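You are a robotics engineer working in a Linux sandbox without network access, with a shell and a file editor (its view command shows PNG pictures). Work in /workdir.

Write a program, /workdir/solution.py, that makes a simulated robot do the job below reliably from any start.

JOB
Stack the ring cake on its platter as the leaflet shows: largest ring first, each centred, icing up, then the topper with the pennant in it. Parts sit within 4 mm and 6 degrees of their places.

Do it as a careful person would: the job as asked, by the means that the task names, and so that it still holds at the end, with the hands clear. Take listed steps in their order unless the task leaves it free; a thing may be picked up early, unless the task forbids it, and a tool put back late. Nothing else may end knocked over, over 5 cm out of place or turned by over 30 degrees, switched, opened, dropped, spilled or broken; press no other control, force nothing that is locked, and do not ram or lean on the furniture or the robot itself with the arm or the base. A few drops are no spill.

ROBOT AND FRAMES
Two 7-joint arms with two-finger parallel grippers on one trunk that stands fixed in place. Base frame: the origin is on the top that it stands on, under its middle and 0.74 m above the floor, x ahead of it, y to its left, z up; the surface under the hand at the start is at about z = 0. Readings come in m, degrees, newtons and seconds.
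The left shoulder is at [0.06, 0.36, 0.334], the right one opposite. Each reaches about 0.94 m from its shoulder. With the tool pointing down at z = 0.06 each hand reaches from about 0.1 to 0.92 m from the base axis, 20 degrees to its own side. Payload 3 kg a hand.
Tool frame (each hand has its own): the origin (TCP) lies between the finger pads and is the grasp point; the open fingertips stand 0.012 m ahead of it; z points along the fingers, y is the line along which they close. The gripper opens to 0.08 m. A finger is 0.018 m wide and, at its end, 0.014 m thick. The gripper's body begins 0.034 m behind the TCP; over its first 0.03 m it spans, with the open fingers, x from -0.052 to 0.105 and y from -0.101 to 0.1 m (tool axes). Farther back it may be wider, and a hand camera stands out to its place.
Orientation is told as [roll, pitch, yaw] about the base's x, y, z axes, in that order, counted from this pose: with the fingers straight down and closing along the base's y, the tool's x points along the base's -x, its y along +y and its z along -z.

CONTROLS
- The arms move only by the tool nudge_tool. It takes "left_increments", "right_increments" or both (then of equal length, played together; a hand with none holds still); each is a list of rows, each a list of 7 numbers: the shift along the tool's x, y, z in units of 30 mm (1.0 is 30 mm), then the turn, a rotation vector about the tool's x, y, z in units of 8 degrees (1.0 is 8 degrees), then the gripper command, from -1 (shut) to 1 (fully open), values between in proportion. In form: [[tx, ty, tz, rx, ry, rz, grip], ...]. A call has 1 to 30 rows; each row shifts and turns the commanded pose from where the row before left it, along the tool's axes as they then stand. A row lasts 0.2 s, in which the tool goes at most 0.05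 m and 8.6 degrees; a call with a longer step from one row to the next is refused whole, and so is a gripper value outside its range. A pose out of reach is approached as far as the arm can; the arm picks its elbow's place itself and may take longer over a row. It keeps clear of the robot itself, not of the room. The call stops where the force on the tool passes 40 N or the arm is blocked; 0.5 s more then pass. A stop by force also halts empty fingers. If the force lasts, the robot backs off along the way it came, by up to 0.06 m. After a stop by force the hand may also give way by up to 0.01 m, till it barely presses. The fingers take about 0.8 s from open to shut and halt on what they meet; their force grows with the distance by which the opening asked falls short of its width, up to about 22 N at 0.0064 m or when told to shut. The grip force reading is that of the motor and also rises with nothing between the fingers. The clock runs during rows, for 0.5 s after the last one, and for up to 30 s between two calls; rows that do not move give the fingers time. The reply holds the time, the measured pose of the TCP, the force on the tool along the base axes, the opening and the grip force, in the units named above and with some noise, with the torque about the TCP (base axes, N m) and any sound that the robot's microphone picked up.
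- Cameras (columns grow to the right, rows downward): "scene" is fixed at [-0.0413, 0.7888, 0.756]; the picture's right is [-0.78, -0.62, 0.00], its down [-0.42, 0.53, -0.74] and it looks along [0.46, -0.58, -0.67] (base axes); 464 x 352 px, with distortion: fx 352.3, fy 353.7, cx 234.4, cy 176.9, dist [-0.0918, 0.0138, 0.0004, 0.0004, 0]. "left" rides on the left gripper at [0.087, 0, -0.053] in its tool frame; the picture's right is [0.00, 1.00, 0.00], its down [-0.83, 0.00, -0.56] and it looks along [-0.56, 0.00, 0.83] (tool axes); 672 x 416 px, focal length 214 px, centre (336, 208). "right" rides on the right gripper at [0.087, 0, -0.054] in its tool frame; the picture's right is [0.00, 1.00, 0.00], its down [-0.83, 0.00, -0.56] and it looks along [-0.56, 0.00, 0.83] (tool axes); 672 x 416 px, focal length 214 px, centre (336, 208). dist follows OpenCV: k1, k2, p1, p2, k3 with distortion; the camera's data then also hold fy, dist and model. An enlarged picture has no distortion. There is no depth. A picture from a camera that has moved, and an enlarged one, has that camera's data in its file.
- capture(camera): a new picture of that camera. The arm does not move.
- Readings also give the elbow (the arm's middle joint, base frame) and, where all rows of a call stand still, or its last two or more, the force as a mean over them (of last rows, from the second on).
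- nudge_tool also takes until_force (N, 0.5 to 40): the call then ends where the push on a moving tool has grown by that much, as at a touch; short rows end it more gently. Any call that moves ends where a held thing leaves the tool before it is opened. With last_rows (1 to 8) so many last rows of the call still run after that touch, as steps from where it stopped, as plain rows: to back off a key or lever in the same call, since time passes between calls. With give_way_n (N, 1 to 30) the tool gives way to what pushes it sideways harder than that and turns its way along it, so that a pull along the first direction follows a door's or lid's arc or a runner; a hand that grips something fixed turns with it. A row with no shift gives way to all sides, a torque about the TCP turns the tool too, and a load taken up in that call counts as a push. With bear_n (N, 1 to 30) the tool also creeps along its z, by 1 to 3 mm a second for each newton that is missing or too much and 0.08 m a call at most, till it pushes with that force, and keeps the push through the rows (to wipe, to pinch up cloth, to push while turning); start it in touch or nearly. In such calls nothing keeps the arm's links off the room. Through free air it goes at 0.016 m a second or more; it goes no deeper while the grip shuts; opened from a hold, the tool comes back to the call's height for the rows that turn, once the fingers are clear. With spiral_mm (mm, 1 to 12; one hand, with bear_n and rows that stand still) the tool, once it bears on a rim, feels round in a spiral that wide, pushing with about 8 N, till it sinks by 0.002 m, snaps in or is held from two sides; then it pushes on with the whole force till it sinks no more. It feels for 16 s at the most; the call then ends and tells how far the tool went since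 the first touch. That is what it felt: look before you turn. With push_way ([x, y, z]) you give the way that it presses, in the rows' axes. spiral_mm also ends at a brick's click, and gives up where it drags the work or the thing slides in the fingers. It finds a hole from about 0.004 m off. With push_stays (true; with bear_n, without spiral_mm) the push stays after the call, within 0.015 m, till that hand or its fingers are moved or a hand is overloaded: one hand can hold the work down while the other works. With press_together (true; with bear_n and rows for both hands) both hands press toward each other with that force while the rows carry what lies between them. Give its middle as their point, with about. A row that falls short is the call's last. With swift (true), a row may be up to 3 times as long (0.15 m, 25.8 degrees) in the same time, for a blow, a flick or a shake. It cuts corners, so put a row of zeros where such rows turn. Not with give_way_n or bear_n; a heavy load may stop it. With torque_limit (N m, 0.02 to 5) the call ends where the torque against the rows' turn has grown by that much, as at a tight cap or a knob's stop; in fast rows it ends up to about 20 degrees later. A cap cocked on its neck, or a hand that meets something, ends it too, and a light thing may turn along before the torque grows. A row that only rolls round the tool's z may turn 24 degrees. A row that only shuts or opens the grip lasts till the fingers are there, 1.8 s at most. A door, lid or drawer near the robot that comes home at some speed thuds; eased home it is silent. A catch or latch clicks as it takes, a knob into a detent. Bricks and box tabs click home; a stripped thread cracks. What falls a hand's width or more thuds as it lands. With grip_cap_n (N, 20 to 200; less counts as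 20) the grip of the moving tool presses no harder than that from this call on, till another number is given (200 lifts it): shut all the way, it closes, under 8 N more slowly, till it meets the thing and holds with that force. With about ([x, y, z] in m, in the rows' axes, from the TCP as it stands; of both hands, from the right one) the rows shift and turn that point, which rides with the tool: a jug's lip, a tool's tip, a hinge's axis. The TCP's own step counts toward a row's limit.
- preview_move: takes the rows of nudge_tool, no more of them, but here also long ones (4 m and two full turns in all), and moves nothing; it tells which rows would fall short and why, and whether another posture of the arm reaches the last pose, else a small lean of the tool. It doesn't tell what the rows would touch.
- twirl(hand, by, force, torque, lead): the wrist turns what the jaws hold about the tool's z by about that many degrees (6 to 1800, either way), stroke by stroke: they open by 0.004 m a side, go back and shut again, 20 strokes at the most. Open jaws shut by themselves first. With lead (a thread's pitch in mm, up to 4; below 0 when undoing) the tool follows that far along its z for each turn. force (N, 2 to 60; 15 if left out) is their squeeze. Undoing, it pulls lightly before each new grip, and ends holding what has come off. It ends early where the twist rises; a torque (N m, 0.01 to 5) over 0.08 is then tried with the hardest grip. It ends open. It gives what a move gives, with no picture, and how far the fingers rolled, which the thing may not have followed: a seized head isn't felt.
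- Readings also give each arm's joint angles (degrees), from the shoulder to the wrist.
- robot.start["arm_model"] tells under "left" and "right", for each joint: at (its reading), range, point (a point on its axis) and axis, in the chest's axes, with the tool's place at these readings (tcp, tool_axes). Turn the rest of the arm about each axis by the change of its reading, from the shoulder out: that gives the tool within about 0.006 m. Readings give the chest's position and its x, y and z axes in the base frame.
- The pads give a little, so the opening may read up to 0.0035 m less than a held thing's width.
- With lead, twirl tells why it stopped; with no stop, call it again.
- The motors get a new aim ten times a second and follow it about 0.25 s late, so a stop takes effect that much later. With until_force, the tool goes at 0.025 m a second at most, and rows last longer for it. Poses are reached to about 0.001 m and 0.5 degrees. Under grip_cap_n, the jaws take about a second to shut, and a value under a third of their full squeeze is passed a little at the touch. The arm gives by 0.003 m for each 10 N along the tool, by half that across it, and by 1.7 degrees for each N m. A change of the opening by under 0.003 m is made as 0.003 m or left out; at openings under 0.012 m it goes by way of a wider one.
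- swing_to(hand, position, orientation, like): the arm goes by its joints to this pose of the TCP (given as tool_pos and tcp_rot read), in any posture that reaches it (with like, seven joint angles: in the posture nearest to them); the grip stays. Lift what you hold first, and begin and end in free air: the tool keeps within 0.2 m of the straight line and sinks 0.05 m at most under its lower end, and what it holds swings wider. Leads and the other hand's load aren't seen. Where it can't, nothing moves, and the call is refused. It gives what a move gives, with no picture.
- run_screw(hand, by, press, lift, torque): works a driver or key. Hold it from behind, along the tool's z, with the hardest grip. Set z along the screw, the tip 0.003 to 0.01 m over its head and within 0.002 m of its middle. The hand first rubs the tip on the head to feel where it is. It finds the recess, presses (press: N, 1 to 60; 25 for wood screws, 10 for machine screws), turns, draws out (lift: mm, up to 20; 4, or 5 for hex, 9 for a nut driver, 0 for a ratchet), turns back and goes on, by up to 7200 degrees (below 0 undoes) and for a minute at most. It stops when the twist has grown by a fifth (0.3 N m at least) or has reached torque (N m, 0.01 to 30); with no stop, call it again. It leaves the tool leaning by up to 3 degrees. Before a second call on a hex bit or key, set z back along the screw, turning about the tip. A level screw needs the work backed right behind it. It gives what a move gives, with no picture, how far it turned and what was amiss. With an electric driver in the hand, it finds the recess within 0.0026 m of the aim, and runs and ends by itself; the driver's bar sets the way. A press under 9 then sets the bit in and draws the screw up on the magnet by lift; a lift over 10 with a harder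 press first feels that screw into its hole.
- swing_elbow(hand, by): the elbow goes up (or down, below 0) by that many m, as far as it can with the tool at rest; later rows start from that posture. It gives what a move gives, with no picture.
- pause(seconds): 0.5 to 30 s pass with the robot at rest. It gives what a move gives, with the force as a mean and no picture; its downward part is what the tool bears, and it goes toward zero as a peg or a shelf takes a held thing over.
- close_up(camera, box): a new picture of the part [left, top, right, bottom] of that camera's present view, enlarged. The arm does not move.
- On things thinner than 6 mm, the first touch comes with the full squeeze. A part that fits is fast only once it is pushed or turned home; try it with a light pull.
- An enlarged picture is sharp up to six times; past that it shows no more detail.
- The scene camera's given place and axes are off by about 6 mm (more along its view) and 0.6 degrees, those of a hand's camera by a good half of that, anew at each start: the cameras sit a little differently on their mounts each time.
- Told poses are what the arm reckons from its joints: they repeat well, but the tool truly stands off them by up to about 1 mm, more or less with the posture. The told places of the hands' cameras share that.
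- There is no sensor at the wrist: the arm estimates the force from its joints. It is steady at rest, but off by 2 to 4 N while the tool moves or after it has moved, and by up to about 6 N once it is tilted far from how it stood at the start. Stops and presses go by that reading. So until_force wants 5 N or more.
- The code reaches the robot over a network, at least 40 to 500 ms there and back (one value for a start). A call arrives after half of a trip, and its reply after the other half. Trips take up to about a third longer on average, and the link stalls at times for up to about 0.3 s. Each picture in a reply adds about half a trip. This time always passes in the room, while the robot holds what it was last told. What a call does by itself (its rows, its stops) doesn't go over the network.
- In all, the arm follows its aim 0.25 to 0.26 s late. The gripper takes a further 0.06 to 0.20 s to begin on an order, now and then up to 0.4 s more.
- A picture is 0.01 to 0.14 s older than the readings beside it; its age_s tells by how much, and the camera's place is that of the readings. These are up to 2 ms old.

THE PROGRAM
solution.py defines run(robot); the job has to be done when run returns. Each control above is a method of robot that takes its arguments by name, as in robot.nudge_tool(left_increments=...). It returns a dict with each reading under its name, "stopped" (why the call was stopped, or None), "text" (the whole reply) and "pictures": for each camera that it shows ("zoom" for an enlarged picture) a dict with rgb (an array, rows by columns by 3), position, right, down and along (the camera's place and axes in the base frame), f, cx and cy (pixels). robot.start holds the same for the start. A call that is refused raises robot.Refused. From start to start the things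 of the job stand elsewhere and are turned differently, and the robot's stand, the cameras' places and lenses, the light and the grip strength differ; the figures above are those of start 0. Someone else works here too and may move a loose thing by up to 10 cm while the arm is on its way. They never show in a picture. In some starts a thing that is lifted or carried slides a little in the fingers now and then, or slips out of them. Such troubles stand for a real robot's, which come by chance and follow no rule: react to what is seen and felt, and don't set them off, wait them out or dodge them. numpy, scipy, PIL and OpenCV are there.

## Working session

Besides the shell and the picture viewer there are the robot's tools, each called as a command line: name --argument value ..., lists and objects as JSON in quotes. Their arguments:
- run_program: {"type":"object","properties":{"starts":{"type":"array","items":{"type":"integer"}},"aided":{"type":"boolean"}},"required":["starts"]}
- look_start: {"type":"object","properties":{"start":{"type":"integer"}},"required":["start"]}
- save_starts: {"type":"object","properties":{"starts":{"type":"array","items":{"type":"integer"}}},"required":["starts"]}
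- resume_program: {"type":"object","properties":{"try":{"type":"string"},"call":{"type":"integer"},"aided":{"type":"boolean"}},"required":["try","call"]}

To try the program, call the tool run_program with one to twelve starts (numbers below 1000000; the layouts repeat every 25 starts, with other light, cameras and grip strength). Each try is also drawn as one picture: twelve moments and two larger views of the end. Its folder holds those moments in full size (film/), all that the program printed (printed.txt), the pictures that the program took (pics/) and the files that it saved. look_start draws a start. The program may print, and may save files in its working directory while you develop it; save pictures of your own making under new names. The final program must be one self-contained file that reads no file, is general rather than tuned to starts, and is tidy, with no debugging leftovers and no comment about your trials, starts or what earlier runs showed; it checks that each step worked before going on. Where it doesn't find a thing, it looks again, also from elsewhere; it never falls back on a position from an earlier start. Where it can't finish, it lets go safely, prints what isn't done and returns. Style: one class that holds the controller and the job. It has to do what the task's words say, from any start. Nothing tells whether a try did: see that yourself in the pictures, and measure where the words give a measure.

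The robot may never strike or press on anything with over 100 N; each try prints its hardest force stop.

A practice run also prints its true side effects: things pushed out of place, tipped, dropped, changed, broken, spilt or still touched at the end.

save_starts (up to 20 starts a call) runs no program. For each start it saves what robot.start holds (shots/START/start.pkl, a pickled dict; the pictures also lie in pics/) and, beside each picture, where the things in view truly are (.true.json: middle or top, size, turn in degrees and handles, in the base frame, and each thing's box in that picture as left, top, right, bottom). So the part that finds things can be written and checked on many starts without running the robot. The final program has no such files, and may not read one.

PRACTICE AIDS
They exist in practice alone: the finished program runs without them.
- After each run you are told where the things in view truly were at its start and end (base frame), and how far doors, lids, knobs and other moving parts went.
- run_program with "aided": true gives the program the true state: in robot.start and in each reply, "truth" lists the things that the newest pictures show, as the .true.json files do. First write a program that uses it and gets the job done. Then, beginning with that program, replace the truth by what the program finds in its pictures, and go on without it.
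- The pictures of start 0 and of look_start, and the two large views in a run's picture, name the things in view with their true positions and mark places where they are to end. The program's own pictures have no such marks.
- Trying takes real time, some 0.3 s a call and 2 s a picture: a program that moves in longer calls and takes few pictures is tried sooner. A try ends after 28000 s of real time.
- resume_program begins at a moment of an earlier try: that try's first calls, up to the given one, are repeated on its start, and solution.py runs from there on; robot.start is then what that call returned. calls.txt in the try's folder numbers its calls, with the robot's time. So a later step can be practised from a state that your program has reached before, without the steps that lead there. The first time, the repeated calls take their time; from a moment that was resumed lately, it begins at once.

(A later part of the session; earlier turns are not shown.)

```bash
cd /workdir; sed -n 1,420p job.py
```

```text
"""Stacks a ring cake on its platter and crowns it with the topper and the pennant.

Things are found in the hands' cameras by their colours and measured by their outlines. Large rings are carried on
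fingers spread in the hole, small ones in a light pinch. Each part is checked in its place before the next is taken.
Lengths are in m; a ring is named by its diameter in mm. A part's frame lies on its axis, where it bears on its seat.
"""
from itertools import product
from types import SimpleNamespace

import cv2
import numpy as np
from scipy.spatial.transform import Rotation

UP = np.array([0.0, 0.0, 1.0])
FINGERS_DOWN = np.diag([-1.0, 1.0, -1.0])
HANDS = ("right", "left")
SIDE = {"right": -1, "left": 1}
OTHER = {"right": "left", "left": "right"}
CAMERA = np.array([0.087, 0.0, -0.053])  # in the tool's frame
HEEL = np.array([0.0, 0.0, -0.207])  # the point of the tool's axis that is nearest to the wrist
WRIST_OFFSET = 0.088
TIP_AHEAD = 0.012
FINGER_HALF = 0.009
FINGER_THICK = 0.01345
SWING_HEIGHT = 0.32
SLIDE = 0.022  # so far the topper or the pennant may slide down in the fingers and still be held
SIGHT_BIAS = 0.0004  # seen at a slant, the seat seems this much farther from the camera than it is

BOARD_HEIGHT = 0.005
RINGS = tuple(range(150, 40, -10))
PARTS = (*RINGS, "topper", "pennant")
SMALL_RINGS = (70, 60, 50)  # those that fit between the fingers
OVER_CAKE = 0.06  # a part nearer than this to the platter's axis is on or over the cake
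RING_HEIGHT = 0.013
RING_WALL = 0.0168
PLATTER_HEIGHT = 0.020
TOPPER_HEIGHT = 0.031
PEG_LENGTH = 0.010
SOCKET_DEPTH = 0.026
TOPPER_RADIUS = 0.0119
FLANGE_RADIUS = 0.016
STICK_RADIUS = 0.003
KNOB = np.array([0.0, 0.0, 0.082])
FLAG_TIP = np.array([0.0, -0.041, 0.0645])

# Colour contrasts, as weights on the logarithms of red, green and blue.
WARM = np.array([1.0, 0.0, -1.0])
RED = np.array([1.0, -1.0, 0.0])
BLUE = np.array([0.0, 1.0, -1.0])
LIGHT = np.full(3, 1 / 3)
ANY = np.zeros(3)
BOARD_COLOUR = np.array([0.0, 0.20, 0.26])


def frame(position, rotation=None):
    """A pose as a 4 x 4 matrix."""
    pose = np.eye(4)
    pose[:3, 3] = position
    if rotation is not None:
        pose[:3, :3] = rotation
    return pose


def turn(vector):
    """The rotation matrix of a rotation vector."""
    return Rotation.from_rotvec(vector).as_matrix()


def facing(yaw, pitch=0.0):
    """A hand's rotation for a yaw and a pitch in degrees; a positive pitch raises its camera."""
    return Rotation.from_euler("yz", [pitch, yaw], degrees=True).as_matrix() @ FINGERS_DOWN


def raised(pose, height):
    """A pose moved straight up."""
    return frame(height * UP) @ pose


def upright(pose):
    """Tells whether a thing stands, rather than lies."""
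    return pose[2, 2] > 0.8


def sideways(pose):
    """Tells whether a hand's fingers point to the side, rather than down."""
    return pose[2, 2] > -0.7


def between(before, after):
    """The shift and the rotation vector that lead from one pose to another, in the axes of the first."""
    change = np.linalg.inv(before) @ after
    return change[:3, 3], Rotation.from_matrix(change[:3, :3]).as_rotvec()


def waypoints(path, step):
    """Fills a path with poses that are one row's shift and turn apart at the most."""
    poses = path[:1]
    for before, after in zip(path, path[1:]):
        shift, spin = between(before, after)
        count = int(np.ceil(max(np.linalg.norm(shift) / step, np.degrees(np.linalg.norm(spin)) / 8.3) - 1e-6))
        poses += [before @ frame(part * shift, turn(part * spin)) for part in np.linspace(0, 1, count + 1)[1:]]
    return poses


def place_points(pose, points):
    """Brings points from the frame of a pose into the outer frame."""
    return points @ pose[:3, :3].T + pose[:3, 3]


def circle(radius, height, count):
    """Points on a level circle round the origin."""
    angle = np.linspace(0, 2 * np.pi, count, endpoint=False)
    return np.c_[radius * np.cos(angle), radius * np.sin(angle), np.full(count, height)]


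def unit(vectors):
    """Vectors scaled to the length 1."""
    return vectors / np.maximum(np.linalg.norm(vectors, axis=-1, keepdims=True), 1e-12)


def longest_run(flags):
    """The first and last index of the longest stretch of true values."""
    changes = np.flatnonzero(np.diff(np.r_[0, flags, 0, 1, 0].astype(int))).reshape(-1, 2)
    return changes[np.diff(changes).argmax()] - [0, 1]


def rim_edge(eye, radius, height, count, side=0):
    """A level circle seen from `eye`: its points and outward normals; with `side`, its near (1) or far (-1) part."""
    points = circle(radius, height, count)
    facing_eye = np.sum(unit(points - height * UP) * unit(eye - points), axis=1)
    points = points[{0: facing_eye < 2, 1: facing_eye > 0.25, -1: facing_eye < -0.02}[side]]
    return points, unit(np.cross(points - eye, np.cross(UP, points)))


def side_edges(eye, radius, heights):
    """The two sides of an upright cylinder seen from `eye`."""
    toward, distance = unit(eye * [1, 1, 0]), np.hypot(*eye[:2])
    if distance < 3 * radius:
        return np.zeros((0, 3)), np.zeros((0, 3))
    aside = np.cross(UP, toward) * np.sqrt(1 - (radius / distance) ** 2)
    normals = np.repeat(toward * radius / distance + [aside, -aside], len(heights), axis=0)
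    return radius * normals + np.outer(np.tile(heights, 2), UP), normals


def foot_edge(eye, radius):
    """The rounded lower end of an upright stick seen from `eye`."""
    ray = unit(radius * UP - eye)
    across = unit(np.cross(ray, UP))
    normals = circle(1, 0, 32)[:, :2] @ [across, np.cross(ray, across)]
    normals = normals[normals[:, 2] < -0.05]
    return radius * (UP + normals), normals


def flag_edges(eye):
    """The two free sides of the pennant's flag seen from `eye`."""
    roots = np.repeat([[0, -0.003, 0.052], [0, -0.003, 0.0775]], 30, axis=0)
    points = roots + np.tile(np.linspace(0.1, 0.85, 30), 2)[:, None] * (FLAG_TIP - roots)
    normals = unit(np.cross(points - eye, FLAG_TIP - roots))
    return points, normals * np.sign(normals[:, 2:] * (roots - FLAG_TIP)[:, 2:])


def mid_radius(size):
    """The radius of the middle of a ring's wall; `size` is the ring's diameter in mm."""
    return size / 2000 - RING_WALL / 2


def ring_edges(eye, size):
    """The inner and outer outline of a ring, whose wall is a rectangle with rounded corners in section."""
    middle = mid_radius(size) + 0.00025
    outward = np.tile(circle(1, 0, max(48, size * 2 // 3)), (2, 1))
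    sight = np.c_[outward @ eye - middle, np.full(len(outward), eye[2] - RING_HEIGHT / 2)]
    sides, spread = np.repeat([1, -1], len(outward) // 2), np.pi / 2
    for _ in range(3):
        angle = np.arctan2(sight[:, 1], sight[:, 0]) + sides * spread
        normal = np.c_[np.cos(angle), np.sin(angle)]
        corner = np.where(normal[:, 1:] > 0, 0.0055, 0.004)
        section = np.sign(normal) * ([RING_WALL / 2 - 0.00025, RING_HEIGHT / 2] - corner) + corner * normal
        spread = np.arccos(np.minimum(np.sum(section * normal, axis=1) / np.linalg.norm(sight, axis=1), 1))
    section += [middle, RING_HEIGHT / 2]
    return section[:, :1] * outward + section[:, 1:] * UP, normal[:, :1] * outward + normal[:, 1:] * UP


def fences(board):
    """Points that mark off the leaflet behind the board and the trug, with what is in it, at the board's right end."""
    (near, right), (far, left) = board
    leaflet = [[far + 0.013 + z / 2, (left + right) / 2 + y, z, 0]
               for y in np.arange(-0.225, 0.23, 0.015) for z in np.arange(0, 0.27, 0.015)]
    section = ((0.01, 0.02), (0.01, 0.035), (0.01, 0.05), (0.01, 0.065), (0.03, 0.07), (0.06, 0.08), (0.09, 0.085))
    trug = [[x, right - out, z, 0] for x in np.arange(near - 0.015, far + 0.03, 0.015) for out, z in section]
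    return np.array(leaflet + trug)


def block(centre, width, height):
    """Points that mark off the sides and the top of a square block on the board."""
    across = np.linspace(-width / 2, width / 2, 7)
    return np.array([[centre[0] + x, centre[1] + y, BOARD_HEIGHT + z, 0] for x, y in product(across, across)
                     for z in (np.linspace(0.003, height, 3) if max(abs(x), abs(y)) > 0.49 * width else [height])])


class RingCake:
    """The controller of both arms, what they know of the table, and the job."""

    def __init__(self, robot):
        self.robot = robot
        self.readings = robot.start
        chest = np.array(robot.start["chest position"])
        self.shoulder = {h: chest + robot.start["arm_model"][h]["point"][0] for h in HANDS}
        self.aim = {h: self.tool(h) for h in HANDS}  # the commanded poses
        self.opening = {h: 0.08 for h in HANDS}  # the commanded openings
        self.held = {h: None for h in HANDS}  # the load's name and its pose in the tool's frame
        self.working = set(HANDS)  # the hands that are not parked
        self.hand = HANDS[0]  # the hand that was last sent somewhere
        self.mount = {h: np.eye(4) for h in HANDS}  # corrections of the cameras' poses
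        self.cast = {h: np.zeros(3, np.float32) for h in HANDS}  # corrections of their colours
        self.camera = {h: self.view(h, robot.start["pictures"][h]) for h in HANDS}
        self.board = None  # two opposite corners
        self.area = None  # the points of the ground grid on which things may lie
        self.fixtures = np.zeros((0, 4))
        self.things = {}  # the poses in which things were last seen
        self.home = {}  # and those in which they were first seen
        self.stack = []  # the parts that are on the platter
        self.done = 0  # how many of them were found in their places
        self.upset = False  # whether the last attempt may have disturbed the part beneath
        self.undermined = False  # whether the top ring lacks a sound bed
        self.icing_up = True  # whether it shows its icing

    # ------------------------------------------------------------------ controller

    def tool(self, hand):
        """A hand's measured pose."""
        rotation = Rotation.from_euler("xyz", self.readings[hand + "_tcp_rot"], degrees=True)
        return frame(self.readings[hand + "_tool_pos"], rotation.as_matrix() @ FINGERS_DOWN)

    def nudge(self, hand, rows, **options):
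        """Plays rows with one hand and returns why they were stopped, if they were."""
        self.readings = self.robot.nudge_tool(**{hand + "_increments": rows}, **options)
        return self.readings["stopped"]

    def move(self, hand, path, step=0.04, settle=1, **options):
        """Moves a hand through a list of poses. Fails if it meets something, falls short or loses its load."""
        for _ in range(12):
            poses = waypoints([self.aim[hand], *path], step)
            poses += poses[-1:] * settle
            rows = [np.r_[shift / 0.03, np.degrees(spin) / 8, self.opening[hand] / 0.04 - 1].tolist()
                    for shift, spin in map(between, poses, poses[1:31])]
            stopped = self.nudge(hand, rows, **options) if rows else None
            self.aim[hand], path = poses[len(rows)], poses[len(rows) + 1:]
            if stopped or np.linalg.norm((self.tool(hand) - self.aim[hand])[:3, 3]) > 0.004:
                self.aim[hand], self.upset = self.tool(hand), True
                if "left the tool" not in str(stopped) or not self.feels_hold(hand):
                    return False
                nearest = np.linalg.norm((poses - self.aim[hand]) * [0.3, 0.3, 0.3, 1], axis=(1, 2)).argmin()
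                path = poses[nearest + 1:] or poses[-1:]
            elif not path:
                return True
        return False

    def set_opening(self, hand, width):
        """Drives the fingers to an opening and returns their measured opening and force."""
        self.opening[hand] = width
        if self.nudge(hand, [[0.0] * 6 + [float(width / 0.04 - 1)]] * 2):
            self.aim[hand] = self.tool(hand)
        return self.readings[hand + "_gripper_width"], self.readings[hand + "_gripper_force"]

    def feels_hold(self, hand):
        """Tells whether something keeps the fingers from closing or from spreading."""
        pinching = self.held[hand] and self.held[hand][0] in SMALL_RINGS
        for _ in range(3):
            width, force = self.readings[hand + "_gripper_width"], self.readings[hand + "_gripper_force"]
            if (force > 0.35 and width > 0.002) or (not pinching and self.opening[hand] - width > 0.0006):
                return True
            self.readings = self.robot.pause(seconds=0.5)
        return False

    def posture(self, hand, pose):
        """How far the wrist is from the shoulder, across the tool and in all, and the angle of the last joint."""
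        outward = pose[:3, :3].T @ (place_points(pose, HEEL) - self.shoulder[hand])
        across = np.hypot(*outward[:2]) - WRIST_OFFSET
        roll = (SIDE[hand] * np.degrees(np.arctan2(-outward[1], -outward[0])) + 225) % 360 - 225
        return across, np.hypot(across, outward[2]), roll

    def grazes_cake(self, hand, pose):
        """Tells whether the wrist, which lies crosswise on the shoulder's side of the hand, comes too near the cake."""
        heel = place_points(pose, HEEL)
        aside = unit(np.cross(pose[:3, 2], heel - self.shoulder[hand]))
        wrist = heel + WRIST_OFFSET * np.cross(pose[:3, 2], aside) + np.outer(np.linspace(-0.09, 0.09, 5), aside)
        for name in self.stack:
            radius, height = (name / 2000, RING_HEIGHT) if name in RINGS else (FLANGE_RADIUS, TOPPER_HEIGHT)
            x, y, z = (wrist - self.things[name][:3, 3]).T
            if np.hypot(np.maximum(np.hypot(x, y) - radius, 0), np.maximum(z - height, 0)).min() < 0.077:
                return True
        return False

    def ease(self, hand, pose):
        """Rates how well an arm reaches a pose: 1 with room to spare, below 0 not at all."""
        if sideways(pose):
            outward = (pose[:3, 3] - self.shoulder[hand]) * [1, 1, 0]
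            aligned = unit(pose[:3, 2] * [1, 1, 0]) @ unit(turn(-0.9 * SIDE[hand] * UP) @ outward)
            return min((aligned - 0.95) / 0.05, (np.linalg.norm(outward) - 0.5) / 0.05, -2 * pose[2, 0])
        if self.grazes_cake(hand, pose):
            return -1.0
        across, span, roll = self.posture(hand, pose)
        apart = np.hypot(*(place_points(pose, HEEL) - self.shoulder[OTHER[hand]])[:2])
        near = min(across - 0.195, span - 0.222, apart - 0.235) / 0.03
        return min(near, (0.709 - span) / 0.06, (roll + 180) / 70, (95 - roll) / 50, 1.0)

    # ------------------------------------------------------------------ room

    def shape(self, name):
        """Balls (x, y, z, radius) that fill a thing, in the thing's frame."""
        if name in RINGS:
            parts = [(circle(mid_radius(name), RING_HEIGHT / 2, name // 3), RING_WALL / 2)]
        elif name == "platter":
            parts = [(circle(radius, -0.01, count), 0.01) for radius, count in ((0.08, 60), (0.05, 20), (0.02, 8))]
        elif name == "topper":
            parts = [(circle(0.011, 0.003, 10), 0.005), (np.outer([0.001, 0.012, 0.022], UP), 0.012)]
        else:
            flag = [[0, -out, z] for z in (0.058, 0.065, 0.072) for out in np.arange(0.006, 0.04, 0.006)]
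            parts = [(np.outer(np.arange(0.004, 0.082, 0.004), UP), 0.0045), (np.array(flag), 0.004)]
        return np.vstack([np.c_[points, np.full(len(points), radius)] for points, radius in parts])

    def balls(self, name, pose):
        """Balls that fill a thing in a pose."""
        shape = self.shape(name)
        return np.c_[place_points(pose, shape[:, :3]), shape[:, 3]]

    def obstacles(self, *ignored):
        """Balls that fill all that is known to stand on the table, but for the ignored things."""
        things = [self.balls(name, pose) for name, pose in self.things.items() if name not in ignored]
        return np.vstack([self.fixtures, *things])

    def hand_boxes(self, opening, load=None, slide=0.0):
        """The centres and half sizes of boxes that fill the hand and its load, in the tool's frame."""
        spans = [(-0.02, 0.02, -0.102, 0.102, -0.11, -0.034), (-0.055, 0.03, -0.018, 0.018, -0.11, -0.05),
                 (0.02, 0.118, -0.016, 0.016, -0.1, -0.048), (-0.05, 0.05, -0.05, 0.093, -0.3, -0.11)]
        for side in (1, -1):
            for half, faces, back, front in ((0.009, (0, 0.014), -0.008, TIP_AHEAD),
                                             (0.0105, (0.003, 0.021), -0.02, -0.008),
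                                             (0.0105, (0.003, 0.026), -0.034, -0.02)):
                spans.append((-half, half, *sorted(side * (opening / 2 + face) for face in faces), back, front))
        spans = np.array(spans)
        centres, halves = (spans[:, ::2] + spans[:, 1::2]) / 2, (spans[:, 1::2] - spans[:, ::2]) / 2
        if load:
            shape = self.shape(load[0])[::2]
            centres = np.vstack([centres, place_points(load[1], shape[:, :3]) + slide / 2 * UP])
            halves = np.vstack([halves, 0.8 * shape[:, 3:] + slide / 2 * UP])
        return centres, halves

    def clearance(self, pose, boxes, balls):
        """The smallest gap between the boxes of a hand in a pose and the balls, up to 0.05 m."""
        local = (balls[:, :3] - pose[:3, 3]) @ pose[:3, :3]
        near = (np.abs(local[:, :2]).max(1) < 0.18) & (local[:, 2] < 0.14)
        outside = np.abs(local[near, None] - boxes[0]) - boxes[1]
        gaps = np.linalg.norm(np.maximum(outside, 0), axis=2) + np.minimum(outside.max(2), 0) - balls[near, 3:]
        return gaps.min(initial=0.05)

    def travel(self, hand, goal):
        """Brings a hand to a pose, once the other one is out of the way."""
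        if OTHER[hand] in self.working and not self.park(OTHER[hand]):
            return False
        self.working.add(hand)
        self.hand = hand
        return self.swing(hand, goal)

    def swing(self, hand, goal, split=True):
        """Brings a hand to a pose by its joints, high above everything."""
        start, above = (raised(pose, max(0, SWING_HEIGHT + 0.1 * sideways(pose) - pose[2, 3]))
                        for pose in (self.aim[hand], goal))
        self.move(hand, [start], step=0.048, settle=0)
        if self.aim[hand][2, 3] < start[2, 3] - 0.04:
            return False
        heel = place_points(above, HEEL) - self.shoulder[hand]
        wrist = (100, 60, -140) if sideways(goal) else (0, 60, self.posture(hand, above)[2])
        like = np.r_[-SIDE[hand] * np.degrees(np.arctan2(heel[1], heel[0])), 0, 0, 120, wrist]
        angles = Rotation.from_matrix(above[:3, :3] @ FINGERS_DOWN).as_euler("xyz", degrees=True)
        try:
            self.readings = self.robot.swing_to(hand=hand, position=above[:3, 3].tolist(),
                                                orientation=angles.tolist(), like=like.tolist())
        except self.robot.Refused:
            if split and (sideways(start) or sideways(goal)):  # the wrist makes a long turn in two parts
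                halfway = frame(start[:3, 3], facing(-90 * SIDE[hand]))
                return self.swing(hand, halfway, split=False) and self.swing(hand, goal, split=False)
            return not sideways(goal) and self.cross(hand, goal)
        self.aim[hand] = self.tool(hand) if self.readings["stopped"] else above
        return not self.readings["stopped"] and self.move(hand, [goal], step=0.048)

    def cross(self, hand, goal):
        """Brings a hand to a pose by a low arc that keeps it and its load clear of all things."""
        start, load, base = self.aim[hand], self.held[hand], self.shoulder[hand]
        ends = np.array([start[:3, 3], goal[:3, 3]]) - base
        swing = np.radians(SIDE[hand] * (self.posture(hand, goal)[2] - self.posture(hand, start)[2]))
        swing += np.diff(np.arctan2(ends[:, 1], ends[:, 0]))[0]
        lean = Rotation.from_matrix((turn(swing * UP) @ start[:3, :3]).T @ goal[:3, :3]).as_rotvec()
        step = 0.028 if load else 0.04
        count = int(max(np.linalg.norm((ends[1] - ends[0])[:2]) / step,
                        np.degrees(np.hypot(swing, np.linalg.norm(lean))) / 7.5)) + 1
        nearest = min(0.34, *np.hypot(ends[:, 0], ends[:, 1]))
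        boxes = self.hand_boxes(self.opening[hand], load, 0 if not load or load[0] in RINGS else SLIDE)
        balls = self.obstacles(load and load[0])
        margin, floor = (0.016, 0.028) if load else (0.025, 0.05)
        path = []
        for part in np.linspace(0, 1, count + 1):
            point = ends[0] + part * (ends[1] - ends[0])
            point[:2] *= max(1, nearest / np.hypot(*point[:2]))
            pose = frame(base + point, turn(part * swing * UP) @ start[:3, :3] @ turn(part * lean))
            if load:
                pose[2, 3] = min(start[2, 3], goal[2, 3])
            lowest = (place_points(pose, boxes[0])[:, 2] - boxes[1] @ np.abs(pose[2, :3])).min()
            pose[2, 3] += max(0, BOARD_HEIGHT + floor - lowest)
            while (self.clearance(pose, boxes, balls) < margin or self.grazes_cake(hand, pose)) and pose[2, 3] < 0.4:
                pose[2, 3] += 0.005
            path.append(pose)
        heights = np.array([pose[2, 3] for pose in path])
        heights = np.max([heights, np.r_[heights[1:], 0], np.r_[0, heights[:-1]]], axis=0)
        heights = np.minimum(np.maximum.accumulate(heights), np.maximum.accumulate(heights[::-1])[::-1])
        for pose, height in zip(path, heights):
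            pose[2, 3] = height
        return self.move(hand, path + [goal], step=0.04 if load else 0.048)

    def park(self, hand):
```

```bash
cd /workdir; sed -n 420,880p job.py
```

```text
    def park(self, hand):
        """Puts a hand out of the way, beside its shoulder."""
        parked = self.swing(hand, frame(self.shoulder[hand] + [0.13, 0.35 * SIDE[hand], 0.02], facing(30 * SIDE[hand])))
        if parked:
            self.working.discard(hand)
        return parked

    def look_down(self, hand, spot, height):
        """Brings a camera, that of `hand` if it can, over a spot, facing down, and takes a picture."""
        balls, rotations = self.obstacles(), [facing(yaw, 20) for yaw in range(0, 360, 15)]
        over = [frame(np.r_[spot[:2], height] - rotation @ CAMERA, rotation) for rotation in rotations]
        for hand in (hand, OTHER[hand]):
            boxes, roll = self.hand_boxes(self.opening[hand]), self.posture(hand, self.aim[hand])[2]
            poses = [pose for pose in over if self.ease(hand, pose) > 0 and self.clearance(pose, boxes, balls) > 0.025]
            poses.sort(key=lambda pose: abs(self.posture(hand, pose)[2] - roll) / 180 - self.ease(hand, pose))
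            if poses and not self.held[hand] and self.travel(hand, poses[0]):
                return self.look(hand)
        return None

    # ------------------------------------------------------------------ vision

    def view(self, hand, picture):
        """A picture, as logarithms of its colours, with the camera's corrected pose."""
        axes = Rotation.from_matrix(np.c_[picture["right"], picture["down"], picture["along"]]).as_matrix()
        return SimpleNamespace(hand=hand, tool=self.tool(hand), opening=self.readings[hand + "_gripper_width"],
                               eye=frame(picture["position"], axes) @ self.mount[hand],
                               f=picture["f"], centre=np.array([picture["cx"], picture["cy"]]) - 0.5,
                               colour=np.log(np.asarray(picture["rgb"], np.float32) + 8))

    def look(self, hand, point=None, zoom=1.0):
        """Takes a picture with a hand's camera, enlarged round a point if one is given."""
        if point is None:
            return self.view(hand, self.robot.capture(camera=hand)["pictures"][hand])
        camera = self.camera[hand]
        size = np.array(camera.colour.shape[1::-1])
        pixel = self.project(camera, place_points(camera.tool @ np.linalg.inv(self.tool(hand)), point))
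        half = size / zoom / 2
        pixel = np.clip(np.nan_to_num(pixel), half, size - half)
        box = [*(pixel - half).tolist(), *(pixel + half).tolist()]
        return self.view(hand, self.robot.close_up(camera=hand, box=box)["pictures"]["zoom"])

    def project(self, view, points):
        """The pixels at which points appear; NaN for those behind the camera."""
        local = (points - view.eye[:3, 3]) @ view.eye[:3, :3]
        return view.centre + view.f * local[..., :2] / np.where(local[..., 2:] > 0.02, local[..., 2:], np.nan)

    def sample(self, view, points):
        """The colours seen at a table of points, freed of the camera's colour cast; NaN outside the picture."""
        if not points.size:
            return points
        pixels = np.nan_to_num(self.project(view, points), nan=-9).clip(-9, 9000).astype(np.float32)
        return cv2.remap(view.colour, pixels, None, cv2.INTER_LINEAR, borderValue=(np.nan,) * 3) - self.cast[view.hand]

    def outline(self, name, pose, eye):
        """A thing's edges seen from `eye`, in its own frame: points, normals, and the contrast that falls across."""
        eye = place_points(np.linalg.inv(pose), eye)
        if name in self.stack and name in RINGS:
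            points, normals = ring_edges(eye, name)
            inner = np.hypot(points[:, 0], points[:, 1]) < mid_radius(name)
            parts = [(points[inner], normals[inner], WARM if name > 130 else LIGHT)]
        elif name in RINGS:
            parts = [(*ring_edges(eye, name), WARM)]
        elif name == "platter":
            parts = [(*rim_edge(eye, 0.0795, 0, 120), LIGHT), (*rim_edge(eye, 0.083, 0, 120), -LIGHT)]
        elif name == "topper":
            side = -1 if eye[2] > TOPPER_HEIGHT else 1
            parts = [(*rim_edge(eye, TOPPER_RADIUS, TOPPER_HEIGHT, 48, side), -side * RED),
                     (*rim_edge(eye, TOPPER_RADIUS, 0.0231, 48, 1), RED),
                     (*rim_edge(eye, TOPPER_RADIUS, 0.0159, 48, 1), -RED),
                     (*rim_edge(eye, TOPPER_RADIUS, 0.0071, 48, 1), RED),
                     (*side_edges(eye, TOPPER_RADIUS, np.r_[0.009:0.0151:0.001, 0.024:0.0301:0.001]), RED)]
            if unit(eye - TOPPER_HEIGHT * UP)[2] > 0.2:
                parts.append((*rim_edge(eye, 0.00345, TOPPER_HEIGHT, 32), -LIGHT))
            if unit(eye)[2] < -0.8:
                parts = [(*rim_edge(eye, FLANGE_RADIUS, 0, 48), -LIGHT)]
        else:
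            grips = [np.linalg.inv(load[1])[2, 3] for load in self.held.values() if load and load[0] == name]
            bare = grips or not upright(pose)
            top = 0.014 if grips and unit(eye[:2])[1] < -0.9 else min([0.071, *grips]) - 0.019
            parts = [(*side_edges(eye, STICK_RADIUS, np.arange(0.003 if bare else 0.029, top, 0.001)), ANY),
                     (*side_edges(eye, 0.0045, KNOB[2] + np.linspace(-0.001, 0.001, 5)), WARM)]
            if bare:
                parts.append((*foot_edge(eye, STICK_RADIUS), ANY))
            if bare and not grips:
                parts.append((*flag_edges(eye), -BLUE))
        return [np.vstack([np.broadcast_to(part[column], part[0].shape) for part in parts]) for column in range(3)]

    def hidden(self, view, points, balls):
        """Tells which points lie behind one of the balls or behind a finger of the hand that looks."""
        rays = points - view.eye[:3, 3]
        length = np.linalg.norm(rays, axis=1, keepdims=True)
        centres = balls[:, :3] - view.eye[:3, 3]
        along = rays / length @ centres.T
        behind = (np.sum(centres ** 2, axis=1) - along ** 2 < balls[:, 3] ** 2) & (along < length - balls[:, 3])
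        centres, halves = (part[4:] for part in self.hand_boxes(view.opening))
        centres = centres - place_points(np.linalg.inv(view.tool), view.eye[:3, 3])
        rays = (rays @ view.tool[:3, :3])[:, None] + 1e-9
        middle, half = centres / rays, np.abs(halves / rays)
        return behind.any(1) | ((middle - half).max(2) < np.minimum((middle + half).min(2), 1)).any(1)

    def edges(self, view, name, pose, reach, balls):
        """Searches across a thing's expected outline.

        Returns the outline's visible points, their normals, the offsets of the edges found (NaN where
        there is none) and the size of a pixel there.
        """
        points, normals, contrast = self.outline(name, pose, view.eye[:3, 3])
        points, normals = place_points(pose, points), normals @ pose[:3, :3].T
        pixel = 1e-4 / np.linalg.norm(self.project(view, points + 1e-4 * normals) - self.project(view, points), axis=1)
        step = np.maximum(np.nan_to_num(pixel) / 2, reach / 16)
        ticks = np.arange(-21, 22)
        colours = self.sample(view, points[:, None] + (step[:, None] * ticks)[..., None] * normals[:, None])
        visible = np.isfinite(colours[:, 16:27]).all((1, 2)) & ~self.hidden(view, points, balls)
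        points, normals, contrast, pixel, step, colours = (
            array[visible] for array in (points, normals, contrast, pixel, step, colours))
        inside = (colours[:, :-10] + colours[:, 2:-8]) / 2
        change = np.nan_to_num(inside - (colours[:, 8:-2] + colours[:, 10:]) / 2)
        signed = contrast.any(1, keepdims=True)
        strength = np.where(signed, np.einsum("pkc,pc->pk", change, contrast), np.linalg.norm(change, axis=2))
        if name in RINGS or name == "pennant":
            golden = (inside @ WARM > (0.3 if name in RINGS else 0.15)) & (inside @ RED < 0.6)
            strength *= golden | (contrast @ BLUE < 0)[:, None]
        distance = np.abs(ticks[5:-5]) * step[:, None] / np.maximum(reach, 2 * pixel)[:, None]
        best = np.argmax(strength * (1 - 0.3 * distance ** 2) * (distance <= 1), axis=1)
        rows = np.arange(len(best))
        window = np.exp(np.nan_to_num(colours[rows[:, None], best[:, None] + np.arange(11)]))
        fall = -np.diff(np.einsum("pkc,pc->pk", window, np.where(signed, contrast, change[rows, best])), axis=1)
        fall = np.maximum(fall - 0.4 * fall.max(1, keepdims=True), 0) + 1e-9
        offsets = (ticks[best] + fall @ np.arange(0.5, 10) / fall.sum(1)) * step
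        return points, normals, np.where(strength[rows, best] > 0.25, offsets, np.nan), pixel

    def fit(self, views, guesses, reach=0.01, camera_error=(0.0005, 0.002)):
        """Refines the poses of things, and of the cameras on their mounts, by the edges in the views.

        `guesses` gives each thing's pose and its spread (level, height, tilt). Returns the poses, the
        share of each outline that was found, and the corrections of the two cameras.
        """
        spread = [[level, level, height, tilt, tilt, tilt] for _, (level, height, tilt) in guesses.values()]
        spread = np.r_[np.ravel(spread), np.tile(np.repeat(camera_error, 3), 2)]
        state, poses, share = np.zeros(len(spread)), {}, {}
        for reach in (reach, reach, reach / 2, 0.003, 0.002, 0.001, None):
            steps = [frame(part[:3], turn(part[3:])) for part in state.reshape(-1, 6)]
            for (name, (pose, _)), change in zip(guesses.items(), state.reshape(-1, 6)):
                poses[name] = frame(pose[:3, 3] + change[:3], turn(pose[:3, :3] @ change[3:]) @ pose[:3, :3])
            if reach is None:
                return poses, share, dict(zip(HANDS, steps[-2:]))
            slopes, misses, tolerances = [], [], []
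            for index, name in enumerate(guesses):
                balls, found = self.screens(name, poses), []
                for view in views:
                    camera = len(guesses) + HANDS.index(view.hand)
                    eye = view.eye @ steps[camera]
                    points, normals, offsets, pixel = self.edges(SimpleNamespace(**{**vars(view), "eye": eye}),
                                                                 name, poses[name], reach, balls)
                    found.append(np.abs(offsets) < np.maximum(pixel, 0.0008))
                    slope = np.zeros((len(points), len(steps), 2, 3))
                    slope[:, index, 0], slope[:, camera, 0] = normals, -normals @ eye[:3, :3]
                    slope[:, index, 1] = np.cross(points - poses[name][:3, 3], normals) @ poses[name][:3, :3]
                    slope[:, camera, 1] = -np.cross(points - eye[:3, 3], normals) @ eye[:3, :3]
                    noise, seen = np.hypot(pixel, 0.0004), np.isfinite(offsets)
                    slopes.append((slope.reshape(-1, len(spread)) * spread / noise[:, None])[seen])
                    misses.append((offsets / noise)[seen])
                    tolerances.append((np.maximum(reach / 4, pixel / 2) / noise)[seen])
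                found = np.concatenate(found)
                share[name] = found.sum() / max(len(found), 30)
            slopes, misses, tolerances = np.vstack(slopes), np.concatenate(misses), np.concatenate(tolerances)
            change = np.zeros(len(spread))
            for _ in range(5):
                weighted = slopes.T / (1 + ((misses - slopes @ change) / tolerances) ** 2)
                change = np.linalg.solve(weighted @ slopes + np.eye(len(spread)),
                                         weighted @ misses - state / np.maximum(spread, 1e-12))
            state += change * spread

    def screens(self, name, poses):
        """The balls that may hide a part of the thing."""
        shapes = [np.zeros((0, 4))]
        carried = {load[0]: self.tool(hand) @ load[1] for hand, load in self.held.items() if load}
        on_top = name in self.stack or name in carried
        for other, pose in {**self.things, **carried, **poses}.items():
            if other not in (name, "platter") and not (on_top and other in self.stack):
                shapes.append(self.balls(other, pose))
        return np.vstack(shapes)

    def flag_share(self, views, poses):
        """For each pose of the pennant, the share of its flag's visible points that lie on blue in the views."""
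        roots = np.outer(np.linspace(0.054, 0.076, 5), UP)
        flag = np.vstack([roots + part * (FLAG_TIP - roots) for part in np.linspace(0.45, 0.95, 11)])
        points, balls = np.stack([place_points(pose, flag) for pose in poses]), self.screens("pennant", {})
        blue = np.array([-self.sample(view, points) @ BLUE / 0.5 for view in views]).clip(0, 1)
        for values, view in zip(blue, views):
            values[self.hidden(view, points.reshape(-1, 3), balls).reshape(values.shape)] = np.nan
        return np.nansum(blue, axis=(0, 2)) / np.maximum(np.isfinite(blue).sum(axis=(0, 2)), len(flag) / 2)

    def follow_flag(self, views, pose):
        """Turns the pennant's pose about its stick till the flag lies on the blue in the views."""
        poses = [pose @ frame(0, turn(angle * UP)) for angle in np.radians(np.arange(-40, 41))]
        shares = self.flag_share(views, poses)
        return poses[shares.argmax()] if np.ptp(shares) > 0.15 else pose

    def probes(self, name, stance):
        """Pairs of points in a thing's frame, and the contrast that is expected from the first to the second."""
        if name in RINGS:
            middle = mid_radius(name)
            return [(circle(middle + side * 0.006, 0.008, 16), circle(middle + side * 0.0145, 0.008, 16), WARM / 0.8)
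                    for side in (1, -1)]
        if name == "platter":
            return [(circle(radius, 0, 32), circle(0.0812, 0, 32), LIGHT / 0.3) for radius in (0.076, 0.086)]
        if name == "topper" and upright(stance):
            return [(circle(0.006, 0.026, 12), circle(0.026, 0.026, 12), RED / 0.6)]
        if name == "topper" and stance[2, 2] < -0.8:
            flange = circle(0.012, 0, 12)
            return [(flange, 1.9 * flange, LIGHT / 0.8), (0.25 * flange - PEG_LENGTH * UP, flange, WARM / 0.3),
                    (flange, 1.9 * flange, WARM / 0.25)]
        if name == "topper":
            arc = circle(TOPPER_RADIUS, 0, 8)[3:6]
            low, white, high, flange = (arc + height * UP for height in (0.0115, 0.0195, 0.027, 0.003))
            return [(low, white, RED / 0.6), (high, white, RED / 0.6), (low, flange * [1.3, 1.3, 1], RED / 0.6),
                    (high[::2], high[::2] * [0, 2.4, 1], RED / 0.6), (flange * [1.3, 1.3, 1], low, LIGHT / 0.5)]
        flag = np.array([[0, -0.01, 0.059], [0, -0.01, 0.069], [0, -0.018, 0.064], [0, -0.028, 0.064]])
        pairs = [(np.outer([0.03, 0.037, 0.044, 0.05], UP), flag, WARM / 1.2), (np.tile(KNOB, (4, 1)), flag, WARM / 2)]
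        if upright(stance):
            return pairs + [(np.tile(KNOB, (6, 1)), circle(0.01, KNOB[2], 6), WARM / 0.6)]
        stick = np.outer([0.005, 0.018, 0.032, 0.046, 0.082], UP)
        aside = unit(np.cross(stance[2, :3], UP)) * 0.009
        around = np.array([[0, -0.024, 0.048], [0, -0.033, 0.054], [0, -0.033, 0.075], [0, -0.022, 0.081]])
        pairs += [(np.repeat(around, 3, axis=0), np.tile(flag[:3], (4, 1)), BLUE / 0.3)]
        return pairs + [(stick, stick + side * aside, WARM / 0.6) for side in (1, -1)]

    def ground(self, height):
        """A level grid of points, 2 mm apart, over the space ahead of the robot."""
        x, y = np.meshgrid(np.arange(0.08, 0.66, 0.002), np.arange(-0.5, 0.75, 0.002), indexing="ij")
        return np.stack([x, y, np.full_like(x, height)], axis=-1)

    def search(self, name, views, stances):
        """Slides a thing's probes over the board in each stance and returns the best pose with its score."""
        best, best_score, ground, area = None, 0.0, self.ground(0), self.area
        for other in set(RINGS) & set(self.things) - {name}:
            if name in RINGS and abs(other - name) < 35:
                area = area & (np.linalg.norm(ground[..., :2] - self.things[other][:2, 3], axis=2) > 0.015)
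        for view in views:
            plans = {}
            for stance in stances:
                score, count = 0, 0
                for first, second, contrast in self.probes(name, stance):
                    for pair in zip(place_points(stance, first), place_points(stance, second)):
                        values = []
                        for x, y, z in np.rint(np.array(pair) / 0.002).astype(int):
                            key = (z, *contrast)
                            if key not in plans:
                                plan = self.sample(view, self.ground(z * 0.002)) @ contrast.astype(np.float32)
                                plans[key] = np.pad(plan, 50, constant_values=np.nan)
                            values.append(plans[key][50 + x:x - 50, 50 + y:y - 50])
                        score, count = score + np.fmin(np.fmax(values[0] - values[1], 0), 1), count + 1
                score = cv2.GaussianBlur(score / count, (0, 0), 0.8) * area
                cell = np.unravel_index(score.argmax(), score.shape)
                if score[cell] > best_score:
                    best, best_score = frame(ground[cell]) @ stance, score[cell]
        return best, best_score

    # ------------------------------------------------------------------ finding

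    def find_board(self, views):
        """Finds the board as the large cool-coloured patch on the table, and each camera's colour cast on it."""
        ground = self.ground(BOARD_HEIGHT)
        warmth = np.nan_to_num(np.fmin.reduce([self.sample(view, ground) @ WARM for view in views]), nan=1)
        level = np.percentile(warmth, 15)
        rows = longest_run((warmth < level + 0.12).mean(1) > 0.12)
        columns = longest_run((warmth[rows[0]:rows[1] + 1] < level + 0.35).mean(0) > 0.15)
        if level > 0.15 or np.ptp(rows) < 120 or np.ptp(columns) < 350:
            return False
        self.board = ground[rows, columns, :2]
        self.area = np.all(np.abs(ground[..., :2] - self.board.mean(0)) < np.ptp(self.board, axis=0) / 2 + 0.02, axis=2)
        self.fixtures = fences(self.board)
        for view in views:
            colours = self.sample(view, ground)[self.area]
            bare = colours[colours @ WARM < np.nanpercentile(colours @ WARM, 50)]
            self.cast[view.hand] += np.median(bare, axis=0) - BOARD_COLOUR
        return True

    def stances(self, name):
        """The ways in which a thing may rest, each as a list of poses; the usual one comes first."""
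        if name == "pennant":  # standing, lying on the board, lying along the platter's rim
            ways = [(-0.001, 0, [0], 30), (0.003, 89, [0, 180], 6), (0.023, 89, [35, 145], 6)]
        elif name == "topper":  # standing, lying, upside down
            ways = [(0.013, 0, [0], 360), (0.016, 99, [0], 12), (TOPPER_HEIGHT, 180, [0], 360)]
        elif name == "platter":
            ways = [(PLATTER_HEIGHT, 0, [0], 360)]
        else:  # flat, leaning on something
            ways = [(0, 0, [0], 360), (0.01, 20, [0], 45)]
        return [[frame((BOARD_HEIGHT + height) * UP, Rotation.from_euler("zyz", angles, degrees=True).as_matrix())
                 for angles in product(rolls, [tilt], range(0, 360, step))] for height, tilt, rolls, step in ways]

    def spot(self, name, views, ways=None):
        """Searches the views for a thing, and notes the pose that explains its colours and its outline best.

        The pennant shows by its outline and by its flag; it is only taken to have fallen where both agree.
        """
        best, best_score = None, 0
        for rank, stances in enumerate(ways or self.stances(name)):
            pose, score = self.search(name, views, stances)
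            if score > 0.45:
                poses, share, _ = self.fit(views, {name: (pose, (0.005, 0.004, 0.2) if rank else (0.005, 0, 0))}, 0.004)
                signs = [share[name], *(self.flag_share(views, [poses[name]]) if name == "pennant" else ())]
                score += sum(signs) - 0.08 * (rank > 0)
                if (min(signs) if rank else max(signs)) > 0.45 and score > best_score:
                    best, best_score = poses[name], score
        if best is not None:
            self.note(name, best)
        return best is not None

    def note(self, name, pose):
        """Notes where a thing is; what stands on the platter goes with it."""
        if name == "platter" and self.stack:
            shift = frame(pose[:3, 3] - self.things[name][:3, 3])
            self.things.update({part: shift @ self.things[part] for part in self.stack})
        self.things[name] = pose
        self.home.setdefault(name, pose)

    def see(self, view, name, shifts=([0, 0, 0],)):
        """Tells whether a resting thing is about where it was, or at one of the shifts from there, and notes it."""
        spread, reach = ((0.002, 0, 0.02), 0.003) if name == "pennant" else ((0.01, 0, 0), 0.01)
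        if not upright(self.things[name]):
            spread, reach = (0.003, 0.0005, 0.04), 0.005
        fits = []
        for shift in shifts:
            fits.append(self.fit([view], {name: (frame(shift) @ self.things[name], spread)}, reach))
            if fits[-1][1][name] > 0.9:
                break
        poses, share, _ = max(fits, key=lambda fit: fit[1][name])
        found = share[name] > (0.25 if name == "pennant" else 0.45)
        if found:
            self.note(name, poses[name])
        return found

    def find(self, name):
        """Looks for a thing from above: first where it was last, then all along the board."""
        spots = [self.things[name][:2, 3]] if name in self.things else []
        spots += list(self.board.mean(0) + [(0, 0), (0, 0.28), (0, -0.28), (-0.08, 0.14), (-0.08, -0.14)])
        for spot in spots:
            hand = "left" if spot[1] > 0.15 else "right"
            view = self.look_down(hand, spot, 0.36)
            if view and self.spot(name, [view]):
                if self.things[name][2, 2] > 0.99 and name != "pennant":
                    return True
                spot = self.things[name][:2, 3]
                views = [self.look_down(hand, spot + shift, 0.25) for shift in ((0.05, 0.07), (0.05, -0.07))]
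                if self.spot(name, [view, *filter(None, views)]):
                    return True
        return False

    def enlarge(self, view, name):
        """Returns an enlarged picture of the ring below the camera, and its pose, with the height told by its size."""
        pose = self.things[name]
        view = self.look(view.hand, place_points(pose, RING_HEIGHT * UP), 1750 * (view.eye - pose)[2, 3] / (name + 15))
        return view, self.fit([view], {name: (pose, (0.002, 0.01, 0))}, 0.003)[0][name]

    def shows_icing(self, view, name, pose):
        """Tells whether the white marks of icing are seen on the outer slope of a ring."""
        warmth = self.sample(view, place_points(pose, circle(mid_radius(name) + 0.0048, 0.0115, 720))[None]) @ WARM
        return np.mean(warmth < 0.7 * np.nanmedian(warmth)) > 0.02

    def hole_is_clear(self, view, name, pose):
        """Tells whether a ring's hole is free of bright crust, as it is unless the ring beneath lies astray."""
        radii = np.r_[mid_radius(name), (name / 2000 - RING_WALL) * np.linspace(0.3, 0.85, 8)]
        points = np.stack([place_points(pose, circle(radius, RING_HEIGHT / 2, 90)) for radius in radii])
        gold = np.exp(self.sample(view, points)) @ WARM
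        return np.mean(gold[1:] > 0.62 * np.nanmedian(gold[0])) < 0.08

    def browning(self, name, upper):
        """The spectrum of a ring's browning along the circle on which ring `upper` rests, or None if it isn't seen."""
        centre = self.things[name][:3, 3]
        view = self.look_down(self.hand, centre, centre[2] + 0.2)
        if not view or not self.see(view, name):
            return None
        view, pose = self.enlarge(view, name)
        radii = mid_radius(upper) + np.linspace(0, 0.003, 16)
        rounded = np.maximum(np.abs(radii - mid_radius(name)) - 0.0027, 0)
        heights = RING_HEIGHT - 0.0055 + np.sqrt(0.0055 ** 2 - rounded ** 2)
        points = np.stack([place_points(pose, circle(*band, 360)) for band in zip(radii, heights)])
        bands = (self.sample(view, points) @ RED).reshape(4, 4, -1).mean(1)
        spectrum = np.fft.rfft(np.nan_to_num(bands - np.nanmean(bands)))[:, :25] * np.sqrt(np.arange(25))
        spectrum[:, :3] = 0
        return spectrum / np.linalg.norm(spectrum)

    def find_turn(self, name):
        """Notes how a ring is turned against the one that is to bear it, by the pattern of browning that they share."""
        lower, upper = self.browning(name + 10, name), self.browning(name, name)
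        if lower is not None and upper is not None:
            match = 180 * np.fft.irfft(np.sum(upper * lower.conj(), axis=0), 360)
            if match.max() > 0.55:
                self.things[name] = self.things[name] @ frame(0, turn(np.radians(match.argmax()) * UP))

    def survey(self):
        """Finds the board and the things on it, and calibrates the hands' cameras on the rings."""
        for x, pitch in ((0.42, 22), (0.38, 10), (0.46, 0)):
            views = [self.look(hand) for hand, y in (("right", -0.1), ("left", 0.34))
                     if self.travel(hand, frame([x, y, 0.28], facing(0, pitch)))]
            if self.find_board(views):
                break
        else:
            return False
        for name in (*RINGS, "platter", "topper", "pennant"):
            pose, score = self.search(name, views, self.stances(name)[0])
            if score > 0.45:
                self.things[name] = pose
        for hand, y, yaw, pitch in (("left", 0.27, -110, 10), ("left", 0.17, 70, 0),
                                    ("right", -0.23, 110, 10), ("right", -0.03, -70, 0)):
            pose = frame([*(self.board.mean(0) + [0.04, y]), 0.16], facing(yaw, pitch))
            while self.clearance(pose, self.hand_boxes(self.opening[hand]), self.obstacles()) < 0.03:
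                pose = raised(pose, 0.01)
            if self.travel(hand, pose):
                views.append(self.look(hand))
        rings = {name: (self.things[name], (0.01, 0.0002, 0)) for name in RINGS if name in self.things}
        if len(rings) < 3:
            return False
        self.mount = self.fit(views, rings, 0.012, camera_error=(0.004, 0.007))[2]
        for view in (*views, *self.camera.values()):
            view.eye = view.eye @ self.mount[view.hand]
        self.find_board(views[:2])
        for name in (*RINGS, "platter", "topper", "pennant"):
            if not self.spot(name, views, self.stances(name)[:1]):
                self.things.pop(name, None)
        for name, holder in (("topper", (0.037, 0.013)), ("pennant", (0.029, 0.02))):
            if name in self.things:
                self.fixtures = np.vstack([self.fixtures, block(self.things[name][:2, 3], *holder)])
        return "platter" in self.things or self.find("platter")

    # ------------------------------------------------------------------ planning

    def seat(self, name):
        """The pose in which a part is to end. Each ring is turned against the one below, so that it beds in calmly."""
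        platter = self.things["platter"][:3, 3]
        if name in RINGS:
            level = RINGS.index(name)
            return frame(platter + level * RING_HEIGHT * UP, turn(np.radians(15) * level * UP))
        if name == "topper":
            axis = 0.75 * self.things[RINGS[-1]][:2, 3] + 0.25 * platter[:2]
            return frame([*axis, platter[2] + len(RINGS) * RING_HEIGHT])
        return frame(place_points(self.things["topper"], (TOPPER_HEIGHT - SOCKET_DEPTH) * UP))

    def off_centre(self, pose):
        """The distance of a pose from the platter's axis."""
        return np.hypot(*(pose - self.things["platter"])[:2, 3])

    def grip_plan(self, name):
        """Returns the opening to arrive with, the opening that holds, and the fingers' offset from the axis."""
        if name == "topper":
            return 0.042, 0.017, 0.0
        if name == "pennant":
            return 0.024, 0.0, 0.0
        if name in SMALL_RINGS:
            return min(0.08, name / 1000 + 0.018), name / 1000 - 0.005, 0.0
        hole = name / 2000 - RING_WALL
        reach = min(np.sqrt(hole ** 2 - FINGER_HALF ** 2), 0.0507)
        touch = 2 * (reach - FINGER_THICK)
        return touch - 0.013, touch + 0.0024, 1.05 * (np.sqrt(hole ** 2 - reach ** 2) - FINGER_HALF)

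    def grasp(self, name, yaw, pitch):
        """The pose of the hand in the frame of the thing that it holds."""
        rotation, lean = facing(yaw, pitch), np.radians(pitch)
        if name in RINGS:
```

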